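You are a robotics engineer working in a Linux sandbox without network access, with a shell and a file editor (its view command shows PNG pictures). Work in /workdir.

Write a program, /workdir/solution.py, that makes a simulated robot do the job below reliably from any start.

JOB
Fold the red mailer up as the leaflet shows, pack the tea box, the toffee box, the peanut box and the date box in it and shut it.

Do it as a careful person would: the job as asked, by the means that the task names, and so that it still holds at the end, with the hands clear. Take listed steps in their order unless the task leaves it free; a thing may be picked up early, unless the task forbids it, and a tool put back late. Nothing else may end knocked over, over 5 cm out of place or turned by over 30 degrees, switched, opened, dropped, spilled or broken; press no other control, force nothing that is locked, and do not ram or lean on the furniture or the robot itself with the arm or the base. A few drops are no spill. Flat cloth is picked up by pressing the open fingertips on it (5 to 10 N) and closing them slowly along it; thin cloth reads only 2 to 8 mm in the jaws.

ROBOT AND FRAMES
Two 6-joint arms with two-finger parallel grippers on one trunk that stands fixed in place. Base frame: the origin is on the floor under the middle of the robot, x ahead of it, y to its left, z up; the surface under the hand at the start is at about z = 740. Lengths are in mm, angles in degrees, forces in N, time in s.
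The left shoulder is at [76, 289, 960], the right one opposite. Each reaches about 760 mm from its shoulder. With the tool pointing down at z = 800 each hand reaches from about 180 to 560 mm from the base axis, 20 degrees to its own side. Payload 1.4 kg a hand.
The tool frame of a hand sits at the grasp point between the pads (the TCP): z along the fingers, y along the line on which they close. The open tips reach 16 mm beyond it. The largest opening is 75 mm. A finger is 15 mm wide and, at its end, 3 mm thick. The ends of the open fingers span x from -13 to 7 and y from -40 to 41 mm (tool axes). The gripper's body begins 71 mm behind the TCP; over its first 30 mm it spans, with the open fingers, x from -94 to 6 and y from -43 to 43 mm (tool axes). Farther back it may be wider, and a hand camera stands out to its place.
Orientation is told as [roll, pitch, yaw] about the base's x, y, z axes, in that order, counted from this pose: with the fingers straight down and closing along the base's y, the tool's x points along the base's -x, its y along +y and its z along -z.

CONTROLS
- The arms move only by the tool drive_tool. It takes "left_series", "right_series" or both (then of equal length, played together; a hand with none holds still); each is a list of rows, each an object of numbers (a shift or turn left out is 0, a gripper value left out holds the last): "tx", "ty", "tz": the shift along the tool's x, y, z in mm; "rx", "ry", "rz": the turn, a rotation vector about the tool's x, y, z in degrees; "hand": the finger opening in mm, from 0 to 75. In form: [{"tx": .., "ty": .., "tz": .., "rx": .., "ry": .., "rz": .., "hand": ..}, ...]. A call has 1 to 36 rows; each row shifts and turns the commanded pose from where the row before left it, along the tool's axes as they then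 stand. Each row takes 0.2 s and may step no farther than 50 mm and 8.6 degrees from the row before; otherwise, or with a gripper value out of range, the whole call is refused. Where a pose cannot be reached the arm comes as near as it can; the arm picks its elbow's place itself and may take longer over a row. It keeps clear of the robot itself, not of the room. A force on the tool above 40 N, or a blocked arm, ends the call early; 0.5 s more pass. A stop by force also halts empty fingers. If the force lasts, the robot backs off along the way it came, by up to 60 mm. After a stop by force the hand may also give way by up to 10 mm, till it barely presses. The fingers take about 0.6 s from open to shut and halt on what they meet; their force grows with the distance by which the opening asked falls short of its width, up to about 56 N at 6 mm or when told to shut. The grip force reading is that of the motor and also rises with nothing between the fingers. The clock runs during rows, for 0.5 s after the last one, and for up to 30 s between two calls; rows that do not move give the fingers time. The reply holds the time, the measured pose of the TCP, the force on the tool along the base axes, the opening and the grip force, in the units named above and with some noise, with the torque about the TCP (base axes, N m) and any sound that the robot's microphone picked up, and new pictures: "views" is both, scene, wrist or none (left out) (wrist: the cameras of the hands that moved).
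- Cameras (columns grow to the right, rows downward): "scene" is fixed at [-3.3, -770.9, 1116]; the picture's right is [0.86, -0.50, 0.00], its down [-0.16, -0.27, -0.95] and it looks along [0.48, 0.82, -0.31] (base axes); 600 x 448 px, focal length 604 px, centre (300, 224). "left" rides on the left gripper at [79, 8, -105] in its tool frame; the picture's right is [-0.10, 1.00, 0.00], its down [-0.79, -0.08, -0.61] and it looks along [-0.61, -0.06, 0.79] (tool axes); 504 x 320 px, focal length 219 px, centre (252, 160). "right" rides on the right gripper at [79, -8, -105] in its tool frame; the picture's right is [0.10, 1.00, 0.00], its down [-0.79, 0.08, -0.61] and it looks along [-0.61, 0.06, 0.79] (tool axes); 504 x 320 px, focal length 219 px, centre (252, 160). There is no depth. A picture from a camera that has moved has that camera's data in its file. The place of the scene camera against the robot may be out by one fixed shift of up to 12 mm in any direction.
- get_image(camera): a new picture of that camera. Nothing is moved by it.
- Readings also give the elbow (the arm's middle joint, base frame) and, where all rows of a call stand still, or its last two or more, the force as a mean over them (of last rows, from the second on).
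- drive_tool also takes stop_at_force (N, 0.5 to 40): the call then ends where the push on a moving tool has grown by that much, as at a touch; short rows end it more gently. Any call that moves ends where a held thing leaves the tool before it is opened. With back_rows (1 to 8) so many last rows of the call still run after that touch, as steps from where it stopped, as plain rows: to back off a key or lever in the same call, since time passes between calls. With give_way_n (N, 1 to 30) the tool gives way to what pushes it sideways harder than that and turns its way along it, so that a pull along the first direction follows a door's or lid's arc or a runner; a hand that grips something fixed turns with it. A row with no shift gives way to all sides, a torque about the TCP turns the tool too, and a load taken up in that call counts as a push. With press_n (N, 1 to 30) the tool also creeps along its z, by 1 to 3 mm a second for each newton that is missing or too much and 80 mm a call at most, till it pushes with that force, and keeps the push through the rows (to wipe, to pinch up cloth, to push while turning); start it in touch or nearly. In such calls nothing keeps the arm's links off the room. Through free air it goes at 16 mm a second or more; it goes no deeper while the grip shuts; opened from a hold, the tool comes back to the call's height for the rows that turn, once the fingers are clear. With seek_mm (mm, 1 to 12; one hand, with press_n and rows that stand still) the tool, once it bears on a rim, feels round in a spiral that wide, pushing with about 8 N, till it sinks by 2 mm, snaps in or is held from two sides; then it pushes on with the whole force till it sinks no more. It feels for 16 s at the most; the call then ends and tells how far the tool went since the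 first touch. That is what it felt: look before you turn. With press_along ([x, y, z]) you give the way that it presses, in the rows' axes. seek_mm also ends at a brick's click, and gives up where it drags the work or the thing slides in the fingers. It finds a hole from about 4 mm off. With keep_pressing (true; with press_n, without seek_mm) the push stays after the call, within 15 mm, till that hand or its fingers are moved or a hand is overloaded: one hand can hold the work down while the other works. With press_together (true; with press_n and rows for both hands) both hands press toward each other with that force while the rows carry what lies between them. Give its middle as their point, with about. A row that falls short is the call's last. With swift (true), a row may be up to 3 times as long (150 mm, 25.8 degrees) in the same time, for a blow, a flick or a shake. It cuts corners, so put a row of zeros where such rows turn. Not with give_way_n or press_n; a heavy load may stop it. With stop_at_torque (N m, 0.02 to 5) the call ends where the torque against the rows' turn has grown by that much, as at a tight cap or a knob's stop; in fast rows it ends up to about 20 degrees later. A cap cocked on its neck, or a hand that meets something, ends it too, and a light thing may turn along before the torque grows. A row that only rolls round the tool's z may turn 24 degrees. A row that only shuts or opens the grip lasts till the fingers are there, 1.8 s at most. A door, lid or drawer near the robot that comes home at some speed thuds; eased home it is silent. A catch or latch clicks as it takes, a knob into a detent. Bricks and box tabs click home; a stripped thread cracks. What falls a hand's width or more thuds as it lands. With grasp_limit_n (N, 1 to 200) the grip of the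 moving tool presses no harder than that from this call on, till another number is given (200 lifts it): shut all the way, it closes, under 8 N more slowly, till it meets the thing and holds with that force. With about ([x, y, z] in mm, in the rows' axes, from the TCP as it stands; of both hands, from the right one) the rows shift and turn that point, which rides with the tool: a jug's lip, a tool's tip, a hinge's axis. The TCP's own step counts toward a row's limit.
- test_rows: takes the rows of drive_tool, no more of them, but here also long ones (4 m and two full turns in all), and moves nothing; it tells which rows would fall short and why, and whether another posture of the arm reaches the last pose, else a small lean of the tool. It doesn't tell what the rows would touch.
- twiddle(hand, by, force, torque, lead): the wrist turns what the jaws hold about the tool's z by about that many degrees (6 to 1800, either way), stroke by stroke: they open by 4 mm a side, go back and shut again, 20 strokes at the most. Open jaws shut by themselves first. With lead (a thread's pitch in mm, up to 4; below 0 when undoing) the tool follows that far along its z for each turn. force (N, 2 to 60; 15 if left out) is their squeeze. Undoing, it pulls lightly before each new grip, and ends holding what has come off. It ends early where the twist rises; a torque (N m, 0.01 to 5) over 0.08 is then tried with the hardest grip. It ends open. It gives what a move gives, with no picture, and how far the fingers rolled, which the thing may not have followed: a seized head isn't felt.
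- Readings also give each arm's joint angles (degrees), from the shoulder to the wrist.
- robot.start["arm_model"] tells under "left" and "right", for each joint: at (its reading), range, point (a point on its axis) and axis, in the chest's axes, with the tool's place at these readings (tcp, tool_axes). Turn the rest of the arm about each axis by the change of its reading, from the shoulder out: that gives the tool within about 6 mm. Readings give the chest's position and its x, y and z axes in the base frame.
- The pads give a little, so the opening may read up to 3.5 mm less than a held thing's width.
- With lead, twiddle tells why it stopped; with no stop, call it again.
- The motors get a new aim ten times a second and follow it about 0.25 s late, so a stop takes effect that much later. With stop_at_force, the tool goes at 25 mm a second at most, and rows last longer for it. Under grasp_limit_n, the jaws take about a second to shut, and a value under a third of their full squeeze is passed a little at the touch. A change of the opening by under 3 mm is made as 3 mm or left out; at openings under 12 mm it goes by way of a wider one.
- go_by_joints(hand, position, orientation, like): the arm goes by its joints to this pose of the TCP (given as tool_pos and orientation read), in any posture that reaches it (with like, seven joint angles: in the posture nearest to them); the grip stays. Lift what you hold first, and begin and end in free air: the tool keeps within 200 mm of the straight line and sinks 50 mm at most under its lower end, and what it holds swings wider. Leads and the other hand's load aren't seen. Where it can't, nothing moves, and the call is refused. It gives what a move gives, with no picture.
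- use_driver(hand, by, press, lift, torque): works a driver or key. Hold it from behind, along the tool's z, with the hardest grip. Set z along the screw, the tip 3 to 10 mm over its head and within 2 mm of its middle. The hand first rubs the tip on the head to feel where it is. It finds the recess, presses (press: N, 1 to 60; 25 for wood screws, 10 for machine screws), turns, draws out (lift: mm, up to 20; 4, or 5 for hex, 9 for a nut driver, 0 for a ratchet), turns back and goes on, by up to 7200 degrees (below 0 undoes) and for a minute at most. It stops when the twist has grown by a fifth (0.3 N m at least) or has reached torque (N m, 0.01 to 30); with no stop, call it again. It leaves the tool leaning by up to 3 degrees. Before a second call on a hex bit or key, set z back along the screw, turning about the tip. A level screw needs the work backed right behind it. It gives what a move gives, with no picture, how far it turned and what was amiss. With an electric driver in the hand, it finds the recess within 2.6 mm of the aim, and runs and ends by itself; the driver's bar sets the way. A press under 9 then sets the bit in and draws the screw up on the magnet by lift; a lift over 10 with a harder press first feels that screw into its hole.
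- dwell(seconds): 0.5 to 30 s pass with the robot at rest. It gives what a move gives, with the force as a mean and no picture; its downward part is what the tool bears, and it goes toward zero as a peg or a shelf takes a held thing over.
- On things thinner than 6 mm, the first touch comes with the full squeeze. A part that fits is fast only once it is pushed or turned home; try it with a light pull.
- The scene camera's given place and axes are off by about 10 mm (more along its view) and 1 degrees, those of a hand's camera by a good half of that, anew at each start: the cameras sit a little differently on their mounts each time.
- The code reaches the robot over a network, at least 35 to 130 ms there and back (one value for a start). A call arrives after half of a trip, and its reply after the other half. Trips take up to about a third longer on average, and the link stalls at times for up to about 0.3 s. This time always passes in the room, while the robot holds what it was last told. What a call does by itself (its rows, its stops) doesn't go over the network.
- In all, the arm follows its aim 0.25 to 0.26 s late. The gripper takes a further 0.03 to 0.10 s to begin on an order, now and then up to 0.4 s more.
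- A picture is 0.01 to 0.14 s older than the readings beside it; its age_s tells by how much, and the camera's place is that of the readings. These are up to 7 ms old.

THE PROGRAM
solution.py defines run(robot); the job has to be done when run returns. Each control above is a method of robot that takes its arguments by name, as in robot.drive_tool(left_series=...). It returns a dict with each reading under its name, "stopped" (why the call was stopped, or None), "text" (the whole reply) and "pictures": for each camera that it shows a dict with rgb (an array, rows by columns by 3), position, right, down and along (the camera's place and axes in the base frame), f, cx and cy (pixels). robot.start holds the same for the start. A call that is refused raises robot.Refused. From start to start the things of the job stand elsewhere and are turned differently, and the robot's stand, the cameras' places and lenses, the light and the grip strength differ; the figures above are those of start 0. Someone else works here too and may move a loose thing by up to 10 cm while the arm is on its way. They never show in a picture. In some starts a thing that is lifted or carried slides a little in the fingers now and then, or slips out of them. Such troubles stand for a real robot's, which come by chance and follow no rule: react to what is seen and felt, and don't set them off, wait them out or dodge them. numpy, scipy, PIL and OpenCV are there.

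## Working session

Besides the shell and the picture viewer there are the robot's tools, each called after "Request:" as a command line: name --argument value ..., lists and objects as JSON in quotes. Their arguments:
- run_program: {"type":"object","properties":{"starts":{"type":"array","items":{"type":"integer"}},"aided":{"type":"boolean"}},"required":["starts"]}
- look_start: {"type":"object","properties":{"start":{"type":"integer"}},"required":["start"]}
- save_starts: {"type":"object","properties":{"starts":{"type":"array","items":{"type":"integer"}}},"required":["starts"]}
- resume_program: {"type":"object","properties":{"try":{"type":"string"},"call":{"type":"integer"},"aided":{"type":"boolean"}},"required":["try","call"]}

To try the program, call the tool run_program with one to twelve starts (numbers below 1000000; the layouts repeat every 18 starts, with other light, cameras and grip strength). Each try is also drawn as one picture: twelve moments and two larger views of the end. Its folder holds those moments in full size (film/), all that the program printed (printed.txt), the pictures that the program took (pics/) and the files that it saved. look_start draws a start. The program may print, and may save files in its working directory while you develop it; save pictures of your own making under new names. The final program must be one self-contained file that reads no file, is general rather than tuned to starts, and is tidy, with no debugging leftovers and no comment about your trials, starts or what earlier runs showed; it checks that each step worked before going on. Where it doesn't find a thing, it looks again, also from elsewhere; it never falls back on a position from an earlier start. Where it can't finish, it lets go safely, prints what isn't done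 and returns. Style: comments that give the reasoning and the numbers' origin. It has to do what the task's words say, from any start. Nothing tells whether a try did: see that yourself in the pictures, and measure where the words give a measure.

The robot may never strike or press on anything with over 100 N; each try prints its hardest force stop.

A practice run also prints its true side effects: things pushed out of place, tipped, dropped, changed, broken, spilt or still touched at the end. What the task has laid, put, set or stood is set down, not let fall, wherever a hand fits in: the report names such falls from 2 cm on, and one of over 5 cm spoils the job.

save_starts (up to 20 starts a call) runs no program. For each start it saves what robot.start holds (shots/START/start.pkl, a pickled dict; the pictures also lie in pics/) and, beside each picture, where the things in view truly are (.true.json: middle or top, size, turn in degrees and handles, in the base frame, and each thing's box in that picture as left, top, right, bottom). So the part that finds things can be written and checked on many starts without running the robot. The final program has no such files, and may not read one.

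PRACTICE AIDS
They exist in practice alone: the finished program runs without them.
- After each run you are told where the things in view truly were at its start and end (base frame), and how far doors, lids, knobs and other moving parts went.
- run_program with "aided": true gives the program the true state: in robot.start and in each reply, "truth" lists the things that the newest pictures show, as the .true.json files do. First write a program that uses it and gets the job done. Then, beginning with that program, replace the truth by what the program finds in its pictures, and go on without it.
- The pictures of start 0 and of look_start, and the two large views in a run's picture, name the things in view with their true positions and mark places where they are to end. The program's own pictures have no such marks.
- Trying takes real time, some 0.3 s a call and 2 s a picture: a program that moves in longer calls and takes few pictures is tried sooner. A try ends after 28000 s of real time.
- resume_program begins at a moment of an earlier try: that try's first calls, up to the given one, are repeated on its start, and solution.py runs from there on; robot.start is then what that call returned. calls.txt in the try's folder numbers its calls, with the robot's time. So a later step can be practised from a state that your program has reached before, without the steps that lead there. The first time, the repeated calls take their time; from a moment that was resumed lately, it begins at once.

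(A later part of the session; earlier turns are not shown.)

```bash
cd /workdir; cat src/2_shapes.py src/3_vision.py; ./mk stop="make room"
```

```text
# ---------------------------------------------------------------------------------------------------------- things

class Thing:
    """Flat plates of one colour, joined by hinges, that rest on the table.

    plates: name -> (parent, point on the hinge, hinge axis, outline), all as the plates lie when unfolded.
    colour: (hue, its tolerance, least saturation), measured in pictures balanced on the grey table.
    """

    def __init__(self, name, plates, thickness, colour):
        self.name, self.plates, self.thickness, self.colour = name, plates, thickness, colour
        self.pose = np.zeros(3)                                 # x, y, yaw
        self.screen = None                                      # another thing that may hide this one
        self.lift = 0                                           # height of what it rests on, over the table
        self.angles = {name: 0.0 for name in list(plates)[1:]}
        self.moves = np.eye(len(plates), dtype=bool)            # [i, j]: plate j goes along when plate i is turned
        self.chart = np.full((1200, 1200), -1, np.int16)        # the plate at each half millimetre
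        outlines = [np.array(plate[3], float) for plate in plates.values()]
        self.outlines = [np.c_[outline, np.full(len(outline), thickness / 2)] for outline in outlines]
        for index, (parent, *_) in enumerate(plates.values()):
            if parent:
                self.moves[:, index] |= self.moves[:, self.index(parent)]
            cv2.fillPoly(self.chart, [np.int32((outlines[index][:, ::-1] * 2 + 600).round())], index)
        rim = [(*point, *unit(b - a), index) for index, outline in enumerate(outlines)
               for a, b in zip(outline, np.roll(outline, -1, 0))
               for point in np.linspace(a, b, 2 * int(np.linalg.norm(b - a) / 4) + 1)[1::2]]
        rim = np.array(rim)
        self.rim, self.rim_plate = np.c_[rim[:, :2], 0 * rim[:, 0]], rim[:, 4].astype(int)
        self.rim_way = np.c_[rim[:, 2:4], 0 * rim[:, 0]]
        spots = [(*point, thickness / 2, index) for index, outline in enumerate(outlines)
                 for point in grid(*(np.linspace(a + 2, b - 2, 2 + int((b - a) / 16))
                                     for a, b in zip(outline.min(0), outline.max(0))))
                 if self.plate_at(point) == index]
        self.spots, self.spot_plate = np.array(spots)[:, :3], np.array(spots)[:, 3].astype(int)

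    def index(self, plate):
        return list(self.plates).index(plate)

    def plate_at(self, points):
        cells = np.clip(points[..., :2] * 2 + 600.5, 0, 1199).astype(int)
        return self.chart[cells[..., 0], cells[..., 1]]

    @property
    def base(self):
        return on_table(*self.pose) @ frame(origin=Z * self.lift)

    def frames(self):
        """For each plate, the motion from its unfolded place to where it is now."""
        frames = {}
        for name, (parent, point, axis, _) in self.plates.items():
            frames[name] = self.base if not parent else frames[parent] @ about(
                vec(*point, self.thickness / 2), vec(*axis, 0) * self.angles[name])
        return np.array(list(frames.values()))

    @staticmethod
    def place(frames, plates, points):
        return np.einsum('nij,nj->ni', frames[plates, :3, :3], points) + frames[plates, :3, 3]

    def surface(self):
        """Points all over the thing, in the base frame."""
        points = np.vstack([self.spots, self.rim + Z * self.thickness])
        return self.place(self.frames(), np.r_[self.spot_plate, self.rim_plate], points)

    def depth(self, frames, eye, rays):
        """How far along each ray from the eye the nearest plate lies."""
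        eyes = np.einsum('pi,pij->pj', eye - frames[:, :3, 3], frames[:, :3, :3])[:, None]
        rays = rays @ frames[:, :3, :3]
        nearest = np.full(rays.shape[1], np.inf)
        for layer in np.linspace(0, self.thickness, 2 + int(self.thickness / 4)):
            far = (layer - eyes[..., 2]) / (rays[..., 2] + 1e-12)
            hit = self.plate_at(eyes[..., :2] + far[..., None] * rays[..., :2]) == np.arange(len(frames))[:, None]
            nearest = np.minimum(nearest, np.where(hit & (far > 0), far, np.inf).min(0))
        return nearest

    def hides(self, eye, points):
        return self.depth(self.frames(), eye, unit(points - eye)) < np.linalg.norm(points - eye, axis=1) - 6


def make_mailer():
    """The blank as measured from rectified pictures: origin in the middle of its floor, x toward the lid, y left.
    A positive angle lifts a plate off the table."""
    def both(half):
        return half + [(x, -y) for x, y in half[::-1]]

    plates = {
        'floor': (None, None, None, both([(-51.5, 93.25), (51.5, 93.25)])),
        'front': ('floor', (-51.5, 0), (0, 1), both([(-101.8, 1), (-104.6, 7), (-111.8, 10), (-111.8, 90), (-51.5, 90)])),
        'back': ('floor', (51.5, 0), (0, -1), both([(51.5, 90), (112.4, 90)])),
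        'lid': ('back', (112.4, 0), (0, -1), both([(112.4, 82), (212, 82)])),
        'tuck': ('lid', (212, 0), (0, -1), both([(212, 76), (248, 76), (257, 73), (263.5, 67), (266.6, 58)]))}
    ear = [(55, 90), (55, 131), (59, 135), (95, 135), (109.7, 110), (110.3, 90)]
    wing = [(113, 82), (117, 93), (122.5, 102), (131.5, 112), (143.5, 122), (157, 132), (186.5, 132), (204, 82)]
    for side, s in SIGN.items():
        for name, parent, outline in (
                ('front ear', 'front', [(-x, y) for x, y in ear]), ('back ear', 'back', ear), ('wing', 'lid', wing),
                ('outer', 'floor', [(-53, 93.25), (-53, 154.4), (53, 154.4), (53, 93.25)]),
                ('ridge', side + ' outer', [(-49.3, 154.4), (-49, 161.1), (49, 161.1), (49.3, 154.4)]),
                ('inner', side + ' ridge', [(-49, 161.1), (-46, 218), (46, 218), (49, 161.1)])):
            plates[f'{side} {name}'] = (parent, (0, s * outline[0][1]), (s, 0), [(x, s * y) for x, y in outline])
    return Thing('mailer', plates, 3, (3, 8, .42))


BOX_LENGTH, BOX_WIDTH, BOX_HEIGHT = 60, 36, 18
# Glare leaves little saturation on the boxes' tops; the peanut box's hue is also that of the beige leaflet and walls.
BOX_COLOURS = {'tea box': (126, 32, .08), 'toffee box': (348, 9, .1), 'peanut box': (41, 9, .24), 'date box': (310, 24, .08)}


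def make_box(name, mailer):
    outline = np.array([(-1, -1), (1, -1), (1, 1), (-1, 1)]) * (BOX_WIDTH / 2, BOX_LENGTH / 2)
    box = Thing(name, {'box': (None, None, None, outline)}, BOX_HEIGHT, BOX_COLOURS[name])
    box.screen = mailer
    return box


# ---------------------------------------------------------------------------------------------------------- seeing

FOCUS = vec(0, 0, 220)                          # a camera's own small error is a turn about this point, and a shift
PLAY = vec(.17, .17, .17, .9, .9, .9)           # its spread: what play in the joints leaves after calibration
OPEN_TIPS = np.array([(5.5, -38.7, 16), (5.5, 38.7, 16)])   # the open fingers' ends as their own camera sees them


def told_camera(data):
    axes = np.column_stack([data['right'], data['down'], data['along']])
    return frame(pointing(axes[:, 2], axes[:, 0]), data['position'])


def sample(image, pixels):
    """Bilinear lookup at an array of (column, row); 0 outside the picture."""
    flat = np.float32(pixels).reshape(-1, 2)
    rows = np.resize(flat, (len(flat) // 1000 + 1, 1000, 2))    # remap takes no very long rows
    values = cv2.remap(image, rows, None, cv2.INTER_LINEAR)
    return values.reshape(-1, *image.shape[2:])[:len(flat)].reshape(*pixels.shape[:-1], *image.shape[2:])


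class Picture:
    """A picture, its camera's calibrated place, and where the robot hides the view."""

    def __init__(self, rig, name, data):
        self.rig, self.name, self.told = rig, name, told_camera(data)
        self.focal, self.centre = data['f'], vec(data['cx'], data['cy']) - .5
        self.slip, self.masks = np.zeros(6), {}
        if name in SIGN:
            self.motors = joint_angles(name, self.told @ inverse(rig.arms[name].mount))
        self.mounted = self.place_for(rig.arms[name].error if name in SIGN else rig.scene_error)
        self.rgb = self.balanced(np.float32(data['rgb']))
        self.hsv = cv2.cvtColor(cv2.GaussianBlur(self.rgb, (0, 0), .7) / 255, cv2.COLOR_RGB2HSV)
        self.clear = self.clear_view()

    def balanced(self, rgb):
        """Take out the light's and the camera's cast by making the table a neutral 160."""
        table = sample(rgb, self.project(grid(np.arange(300, 680, 10), np.arange(-500, 500, 10), [TABLE])))
        table = table[(table.min(1) > 70) & (table.min(1) > .75 * table.max(1))]
        return rgb * (160 / np.median(table, 0)) if len(table) > 20 else rgb

    def place_for(self, error):
        if self.name not in SIGN:
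            return self.told @ frame(turn(error[:3]), error[3:])
        arm = self.rig.arms[self.name]
        return arm.links(self.motors, error)[-1] @ arm.camera_mount(error)

    @property
    def camera(self):
        return self.mounted @ about(FOCUS, self.slip[:3], self.slip[3:])

    def project(self, points, camera=None):
        seen = carry(inverse(self.camera if camera is None else camera), points)
        return seen[..., :2] / seen[..., 2:].clip(5) * self.focal + self.centre

    def rays(self, pixels):
        return unit(np.c_[(pixels - self.centre) / self.focal, np.ones(len(pixels))]) @ self.camera[:3, :3].T

    def clear_view(self):
        """1 where neither the arms' model nor anything dark grey (grippers, trunk) is in the way."""
        value, grey = self.hsv[..., 2], self.hsv[..., 1] < .2
        hidden = cv2.morphologyEx(np.uint8(grey & (value < .3)), cv2.MORPH_OPEN, np.ones((7, 7)))
        view = inverse(self.camera)
        for arm in self.rig.arms.values():
            solids = hand_solids(arm.hand, round(arm.opening))
            for solid in solids[:-2] if arm.hand == self.name else solids:
                corners = carry(arm.links(arm.motors)[-1], solid)
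                if carry(view, corners)[:, 2].min() > 10:
                    cv2.fillConvexPoly(hidden, cv2.convexHull(np.int32(self.project(corners))), 1)
            balls = arm.limbs(arm.motors)
            for ball, seen in zip(balls, carry(view, balls)):
                if seen[2] > 70:
                    cv2.circle(hidden, np.int32(self.project(ball)).tolist(), int(38 * self.focal / seen[2]), 1, -1)
        hidden[[0, -1]] = hidden[:, [0, -1]] = 1
        return np.float32(1 - cv2.dilate(hidden, np.ones((9, 9))))

    def mask(self, colour):
        """Two channels: whether a pixel has this colour, and how much of it there is (linear in the light)."""
        if colour not in self.masks:
            hue, tolerance, least = colour
            hues, saturation, value = np.moveaxis(self.hsv, -1, 0)
            mask = (abs(wrap(hues - hue)) < tolerance) & (saturation > least) & (saturation * value > .025)
            mask = cv2.morphologyEx(np.float32(mask), cv2.MORPH_CLOSE, np.ones((3, 3)))     # over creases and print
            mask = cv2.morphologyEx(mask, cv2.MORPH_OPEN, np.ones((3, 3)))                  # less colour fringes
            if colour in BOX_COLOURS.values():                                              # whole, whatever their print
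                joined = cv2.morphologyEx(np.uint8(mask), cv2.MORPH_CLOSE, np.ones((9, 9)))
                for patch in cv2.findContours(joined, cv2.RETR_EXTERNAL, cv2.CHAIN_APPROX_SIMPLE)[0]:
                    cv2.fillConvexPoly(mask, cv2.convexHull(patch), 1)
            self.masks[colour] = np.dstack([mask, self.rgb @ np.float32(cos(hue - vec(0, 120, 240)))])
        return self.masks[colour]

    def evidence(self, colour):
        """1 where the colour is, -1 where it plainly isn't, 0 where the robot is in the way."""
        mask = self.mask(colour)[..., 0]
        return mask - (1 - mask) * self.clear


def search(thing, pictures, reach, step):
    """Move the thing, within `reach` of its pose, to where most of it lies on its colour. Returns that share."""
    spots = carry(inverse(thing.base), thing.place(thing.frames(), thing.spot_plate, thing.spots))
    spots = spots[::1 + len(spots) // 200]
    maps = [cv2.GaussianBlur(picture.evidence(thing.colour), (0, 0), 1.5) for picture in pictures]
    reach, step = vec(*reach), vec(*step)
    for _ in range(4):
        xs, ys, yaws = (at + s * np.arange(-(r // s), r // s + 1) for at, r, s in zip(thing.pose, reach, step))
        shifts, best = grid(xs, ys, [TABLE + thing.lift]), -np.inf
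        for yaw in yaws:
            points = shifts[:, None] + spots @ turn(yaw * Z).T
            scores = sum(sample(image, picture.project(points)).mean(1).clip(0) for picture, image in zip(pictures, maps))
            if scores.max() > best:
                best, thing.pose = scores.max(), vec(*shifts[scores.argmax(), :2], yaw)
        reach, step = step * 1.01, step / 2
    return best


def outline_matches(thing, picture, reach):
    """Pair points of the model's silhouette with the colour's border, up to `reach` pixels across the outline.
    Returns their plates, unfolded places, outward normals and matched pixels, and how many points were in view."""
    frames, plates = thing.frames(), np.tile(thing.rim_plate, 2)
    low, high, ahead = (picture.project(thing.place(frames, plates, np.tile(thing.rim + shift, (2, 1))))
                        for shift in (0, Z * thing.thickness, thing.rim_way))
    normals = unit(ahead - low)[:, ::-1] * (1, -1) * np.repeat([1, -1], len(thing.rim))[:, None]
    upper = ((high - low) * normals).sum(1) > 0                 # which face of the plate makes the outline there
    pixels = np.where(upper[:, None], high, low)
    keep = np.flatnonzero((sample(picture.clear, pixels + 2 * normals) > .99)
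                          & (np.linalg.norm(ahead - low, axis=1) > .15))
    keep = keep[np.isinf(thing.depth(frames, picture.camera[:3, 3], picture.rays((pixels + 2.5 * normals)[keep])))]
    points = np.tile(thing.rim, (2, 1)) + upper[:, None] * Z * thing.thickness
    if thing.screen:
        keep = keep[~thing.screen.hides(picture.camera[:3, 3], thing.place(frames, plates, points)[keep])]
    offsets = np.arange(-reach - 3, reach + 3.1, .5)
    lines = pixels[keep, None] + offsets[:, None] * normals[keep, None]
    inside, amount = np.moveaxis(sample(picture.mask(thing.colour), lines), -1, 0)
    fall = amount[:, 3:-7] - amount[:, 7:-3]                    # over 2 px, at the offsets from -reach - 0.5 on
    border = (inside[:, :-12] + inside[:, 3:-9] > .7) & (inside[:, 12:] < .5) & (sample(picture.clear, lines[:, 12:]) > .5)
    peaks = fall[:, 1:-1] * border * (fall[:, 1:-1] >= np.maximum(fall[:, :-2], fall[:, 2:]))
    at = (peaks / (1 + (offsets[6:-6] / reach) ** 2)).argmax(1)
    rows = np.flatnonzero(peaks[np.arange(len(at)), at] > 6)    # well over the grain
    before, peak, after = (fall[rows, at[rows] + k] for k in range(3))
    offset = offsets[at[rows] + 6] + (after - before) / (4 * (2 * peak - before - after) + 1e-6)
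    found = keep[rows]
    return plates[found], points[found], normals[found], pixels[found] + offset[:, None] * normals[found], len(keep)


def fit(thing, pictures, reaches, pose=(15, 15, 8), hinges=3, play=PLAY):
    """Fit pose, hinge angles and each camera's slip to the outline (robust Gauss-Newton). The keyword arguments
    tell how far each may be from what is now believed. Returns the share of the outline that is where it should be."""
    names, own = list(thing.angles), 3 + len(thing.angles)
    prior = np.r_[thing.pose, list(thing.angles.values()), np.ravel([picture.slip for picture in pictures])]
    stiffness = np.r_[pose, np.broadcast_to(hinges, len(names)), np.tile(play, len(pictures))].clip(1e-3) ** -2.
    state = prior
    for reach in reaches:
        matches = [outline_matches(thing, picture, reach) for picture in pictures]
        for _ in range(3):
            frames, agreeing = thing.frames(), 0
            normal, slope = np.diag(stiffness), stiffness * (state - prior)
            for n, (picture, (plates, unfolded, normals, targets, _)) in enumerate(zip(pictures, matches)):
                points, camera = thing.place(frames, plates, unfolded), picture.camera
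                seen = carry(inverse(camera), points)
                miss = ((picture.project(points) - targets) * normals).sum(1)
                gain = np.c_[normals, -(normals * seen[:, :2]).sum(1) / seen[:, 2]] * picture.focal / seen[:, 2:]
                rows = np.zeros((len(miss), len(state)))
                rows[:, own + 6 * n:own + 6 * n + 6] = -np.c_[np.radians(np.cross(seen - FOCUS, gain)), gain]
                gain = gain @ camera[:3, :3].T                  # pixels of miss per mm that a point moves
                rows[:, :3] = np.c_[gain[:, :2], np.radians(np.cross(points - frames[0, :3, 3], gain)[:, 2])]
                for k, name in enumerate(names, 1):
                    _, point, axis, _ = thing.plates[name]
                    lever = points - carry(frames[k], vec(*point, thing.thickness / 2))
                    swing = np.cross(frames[k, :3, :2] @ axis, lever)
                    rows[:, 2 + k] = np.radians((swing * gain).sum(1)) * thing.moves[k, plates]
                weights = .5 / (1 + (miss / max(.7, reach / 4)) ** 2)
                normal += rows.T @ (rows * weights[:, None])
                slope += rows.T @ (weights * miss)
                agreeing += (abs(miss) < 1.5).sum()
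            state = state - np.linalg.solve(normal, slope)
            thing.pose, thing.angles = state[:3], dict(zip(names, state[3:own]))
            for n, picture in enumerate(pictures):
                part = slice(own + 6 * n, own + 6 * n + 6)
                picture.slip, picture.doubt = state[part], np.linalg.inv(normal[part, part])
    return agreeing / max(sum(match[4] for match in matches), 12)


def covered(thing, frames, picture):
    """The pixels that the thing would cover."""
    image = np.zeros(picture.clear.shape, np.uint8)
    for outline, motion in zip(thing.outlines, frames):
        corners = np.int32(picture.project(carry(motion, outline)) * 8)
        cv2.polylines(cv2.fillPoly(image, [corners], 1, shift=3), [corners], True, 1, shift=3)
    return image > 0


def scan(thing, pictures, name, angles):
    """Set a hinge to the angle at which the thing best covers its colour, and at which its plates' edges lie best on
    edges in the pictures, which also works for red before red. Between equals, the believed angle is kept."""
    believed, rim, scores = thing.angles[name], thing.moves[thing.index(name)][thing.rim_plate], []
    evidence = [picture.evidence(thing.colour) for picture in pictures]
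    shades = [np.log(cv2.GaussianBlur(picture.rgb[..., 0], (0, 0), .7) + 25) for picture in pictures]
    for angle in angles:
        thing.angles[name] = angle
        frames, score = thing.frames(), -.3 * min(abs(angle - believed), 25)
        points, ahead = (thing.place(frames, thing.rim_plate[rim], thing.rim[rim] + Z * thing.thickness / 2 + shift)
                         for shift in (0, thing.rim_way[rim]))
        for picture, colour, shade in zip(pictures, evidence, shades):
            eye, pixels = picture.camera[:3, 3], picture.project(points)
            along = picture.project(ahead) - pixels
            across = sample(shade, pixels[:, None] + np.arange(-3, 4)[:, None] * (unit(along)[:, None, ::-1] * (1, -1)))
            contrast = abs(across[:, 2:] - across[:, :-2]).max(1)
            weights = ~thing.hides(eye, points) * sample(picture.clear, pixels) * np.linalg.norm(along, axis=1).clip(0, 1.2)
            score += weights @ np.log(contrast.clip(.04, .2) / .1) + colour[covered(thing, frames, picture)].sum() / 15
        scores.append(score)
    thing.angles[name] = angles[np.argmax(scores)]


def fingertips_in(picture):
    """Pixels of the ends of the fully open fingers, None where one doesn't stand out from what is behind it."""
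    mount, found = picture.rig.arms[picture.name].mount, []
    for tip in OPEN_TIPS:
        end = picture.project(tip, mount)
        along = unit(end - picture.project(tip - 20 * Z, mount))
        steps = np.arange(-28, 28, .25)
        pixels = end + steps[:, None, None] * along + steps[:, None] * (along[1], -along[0])
        value = sample(picture.rgb[..., 0].copy(), pixels)     # red: alike for the table and the card
        dark, bright = np.percentile(value[:60], 4), np.median(value[150:])
        shape = cv2.morphologyEx(np.uint8(value < (dark + bright) / 2), cv2.MORPH_OPEN, np.ones((9, 9)))
        count, labels, stats, _ = cv2.connectedComponentsWithStats(shape)
        found.append(None)
        if count > 1 and bright > 1.7 * dark:
            rows, columns = np.nonzero(labels == 1 + stats[1:, cv2.CC_STAT_AREA].argmax())
            if rows.min() == 0 and 40 < rows.max() < 200:
                found[-1] = pixels[rows.max(), int(columns[rows > rows.max() - 10].mean() + .5)]
    return found


def calibrate(rig, blank, pictures):
    """Fit the errors of both arms and of the scene camera, and the blank's pose, to pictures of the flat blank."""
    believed, sights = blank.pose, []
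    for picture in pictures:
        picture.slip = np.zeros(6)
        search(blank, [picture], (60, 60, 12), (12, 12, 4))
        if fit(blank, [picture], (20, 12, 7, 4, 2), pose=(0, 0, 0), hinges=0, play=PLAY * 30) > .6:
            whiten = np.linalg.cholesky(np.linalg.inv(picture.doubt + np.diag(PLAY ** 2))).T
            sights.append((picture, inverse(blank.base) @ picture.camera, whiten))
        blank.pose = believed
    names = [picture.name for picture, _, _ in sights]
    if min(names.count('left'), names.count('right')) < 2:
        raise Setback("the hands' cameras didn't make out the flat blank")
    tips = {}                                                   # they tie each camera to its own fingers
    for hand in SIGN:
        for finger, pixels in enumerate(zip(*[fingertips_in(p) for p in pictures if p.name == hand])):
            pixels = [pixel for pixel in pixels if pixel is not None]
            if len(pixels) > 2:
                tips[hand, finger] = np.median(pixels, 0)

    def errors(x):
        return {'left': ARM_ERROR + x[:21] * ARM_SPREAD, 'right': ARM_ERROR + x[21:42] * ARM_SPREAD,
                'scene': x[42:48] * SCENE_SPREAD}

    def misses(x):
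        error, base, result = errors(x), on_table(*(believed + x[48:])), [x[:48]]
        for picture, camera, whiten in sights:
            slip = inverse(picture.place_for(error[picture.name])) @ base @ camera
            result.append(whiten @ np.r_[turn_vector(slip), carry(slip, FOCUS) - FOCUS])
        for (hand, finger), pixel in tips.items():
            mount = rig.arms[hand].camera_mount(error[hand])
            result.append((sights[names.index(hand)][0].project(OPEN_TIPS[finger], mount) - pixel) / .6)
        return np.concatenate(result)

    x = np.zeros(51)
    for tolerance in (100, 30, 8, 3, 3):                        # Gauss-Newton, ever less trusting of outliers
        miss = misses(x)
        slopes = np.array([misses(x + nudge) - miss for nudge in np.eye(len(x)) / 100]).T * 100
        weights = np.r_[np.ones(48), (1 + (miss[48:] / tolerance) ** 2) ** -.5]
        x = x - np.linalg.lstsq(slopes * weights[:, None], miss * weights, rcond=None)[0]
    blank.pose, rig.scene_error = believed + x[48:], errors(x)['scene']
    for hand, arm in rig.arms.items():
        arm.error = errors(x)[hand]
        arm.goal = arm.way(arm.aim)
    for picture in pictures:
        picture.slip, picture.mounted = np.zeros(6), picture.place_for(errors(x)[picture.name])
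    return np.sqrt(np.mean(misses(x)[48:] ** 2))
```

Request:
run_program --starts '[18]' --aided true

```text
start 18: the program ran to its end; ended at 21 s after 17 calls; force stops 0; side effects: none; picture: runs/053_start18/film.png
truly, at the start (base frame, mm): red mailer middle [434.0, -33.0, 741.0], turned -116.0 degrees; tea box middle [622.0, 195.0, 749.0], turned 154.0 degrees; red mailer inside top [438.0, -34.0, 743.0], turned -116.0 degrees; toffee box middle [391.0, 245.0, 749.0], turned -84.0 degrees; peanut box middle [538.0, -379.0, 749.0], turned 90.0 degrees; date box middle [623.0, -273.0, 749.0], turned -30.0 degrees; red mailer front wall middle [361.0, 4.0, 741.0], turned to 0.0 degrees (shut 90.0, open 0.0); red mailer left front ear middle [412.0, 104.0, 741.0], turned to -0.0 degrees (shut 90.0, open 0.0); red mailer right front ear middle [312.0, -98.0, 741.0], turned to -0.0 degrees (shut 90.0, open 0.0); red mailer left outer wall middle [489.0, 78.0, 741.0], turned to -0.0 degrees (shut 90.0, open 0.0); red mailer left wall top middle [504.0, 109.0, 741.0], turned to -0.0 degrees (shut 90.0, open 0.0); red mailer left inner wall middle [519.0, 138.0, 741.0], turned to -0.0 degrees (shut 90.0, open 0.0); red mailer right outer wall middle [379.0, -144.0, 741.0], turned to -0.0 degrees (shut 90.0, open 0.0); red mailer back wall middle [508.0, -69.0, 741.0], turned to -0.0 degrees (shut 90.0, open 0.0); red mailer left back ear middle [556.0, 32.0, 741.0], turned to 0.0 degrees (shut 90.0, open 0.0); red mailer right wall top middle [364.0, -174.0, 741.0], turned to -0.0 degrees (shut 90.0, open 0.0)
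truly, at the end (base frame, mm): red mailer middle [434.0, -33.0, 741.0], turned -116.0 degrees; tea box middle [622.0, 195.0, 749.0], turned 154.0 degrees; red mailer inside top [438.0, -34.0, 743.0], turned -116.0 degrees; toffee box middle [391.0, 245.0, 749.0], turned -84.0 degrees; peanut box middle [538.0, -379.0, 749.0], turned 90.0 degrees; date box middle [623.0, -273.0, 749.0], turned -30.0 degrees; red mailer left front ear middle [412.0, 104.0, 741.0], turned to -0.0 degrees (shut 90.0, open 0.0); red mailer left outer wall middle [489.0, 78.0, 741.0], turned to -0.0 degrees (shut 90.0, open 0.0); red mailer left wall top middle [504.0, 109.0, 741.0], turned to -0.0 degrees (shut 90.0, open 0.0); red mailer front wall middle [361.0, 4.0, 741.0], turned to 0.0 degrees (shut 90.0, open 0.0); red mailer right inner wall middle [349.0, -204.0, 741.0], turned to -0.0 degrees (shut 90.0, open 0.0); red mailer right back ear middle [456.0, -169.0, 741.0], turned to 0.0 degrees (shut 90.0, open 0.0); red mailer right wall top middle [364.0, -174.0, 741.0], turned to -0.0 degrees (shut 90.0, open 0.0); red mailer left inner wall middle [519.0, 138.0, 741.0], turned to -0.0 degrees (shut 90.0, open 0.0); red mailer right lid wing middle [533.0, -198.0, 741.0], turned to 0.0 degrees (shut 90.0, open 0.0); red mailer right outer wall middle [379.0, -144.0, 741.0], turned to -0.0 degrees (shut 90.0, open 0.0)
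truly, parts that move: red mailer front wall turns from 90 (shut) to 0 (open) degrees: 0 at the start, 0 to 0 on the way, 0 at the end; red mailer left front ear turns from 90 (shut) to 0 (open) degrees: -0 at the start, -0 to -0 on the way, -0 at the end; red mailer right front ear turns from 90 (shut) to 0 (open) degrees: -0 at the start, -0 to -0 on the way, -0 at the end; red mailer left outer wall turns from 90 (shut) to 0 (open) degrees: -0 at the start, -0 to -0 on the way, -0 at the end; red mailer left wall top turns from 90 (shut) to 0 (open) degrees: -0 at the start, -0 to -0 on the way, -0 at the end; red mailer left inner wall turns from 90 (shut) to 0 (open) degrees: -0 at the start, -0 to -0 on the way, -0 at the end; red mailer right outer wall turns from 90 (shut) to 0 (open) degrees: -0 at the start, -0 to -0 on the way, -0 at the end; red mailer back wall turns from 90 (shut) to 0 (open) degrees: -0 at the start, -0 to -0 on the way, -0 at the end
```

```bash
cd /workdir; cat runs/053_start18/out.txt | grep -v '^  \.' ; ./mk
```

```text
== find the mailer and the boxes #0 t0
 survey (433,-36,-27) gauge(-1,-3,-1) misfit 0.68
  seen 17 tea True (625,189,64) d(4,-3,1) z0 
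  seen 17 tof True (393,243,6) d(2,0,1) z0 
  seen 17 pea True (538,-385,-1) d(1,-4,-0) z0 
  seen 17 dat True (624,-278,60) d(2,-3,1) z0 
== make room #17 t21
== end #17 t21 cpu3
```

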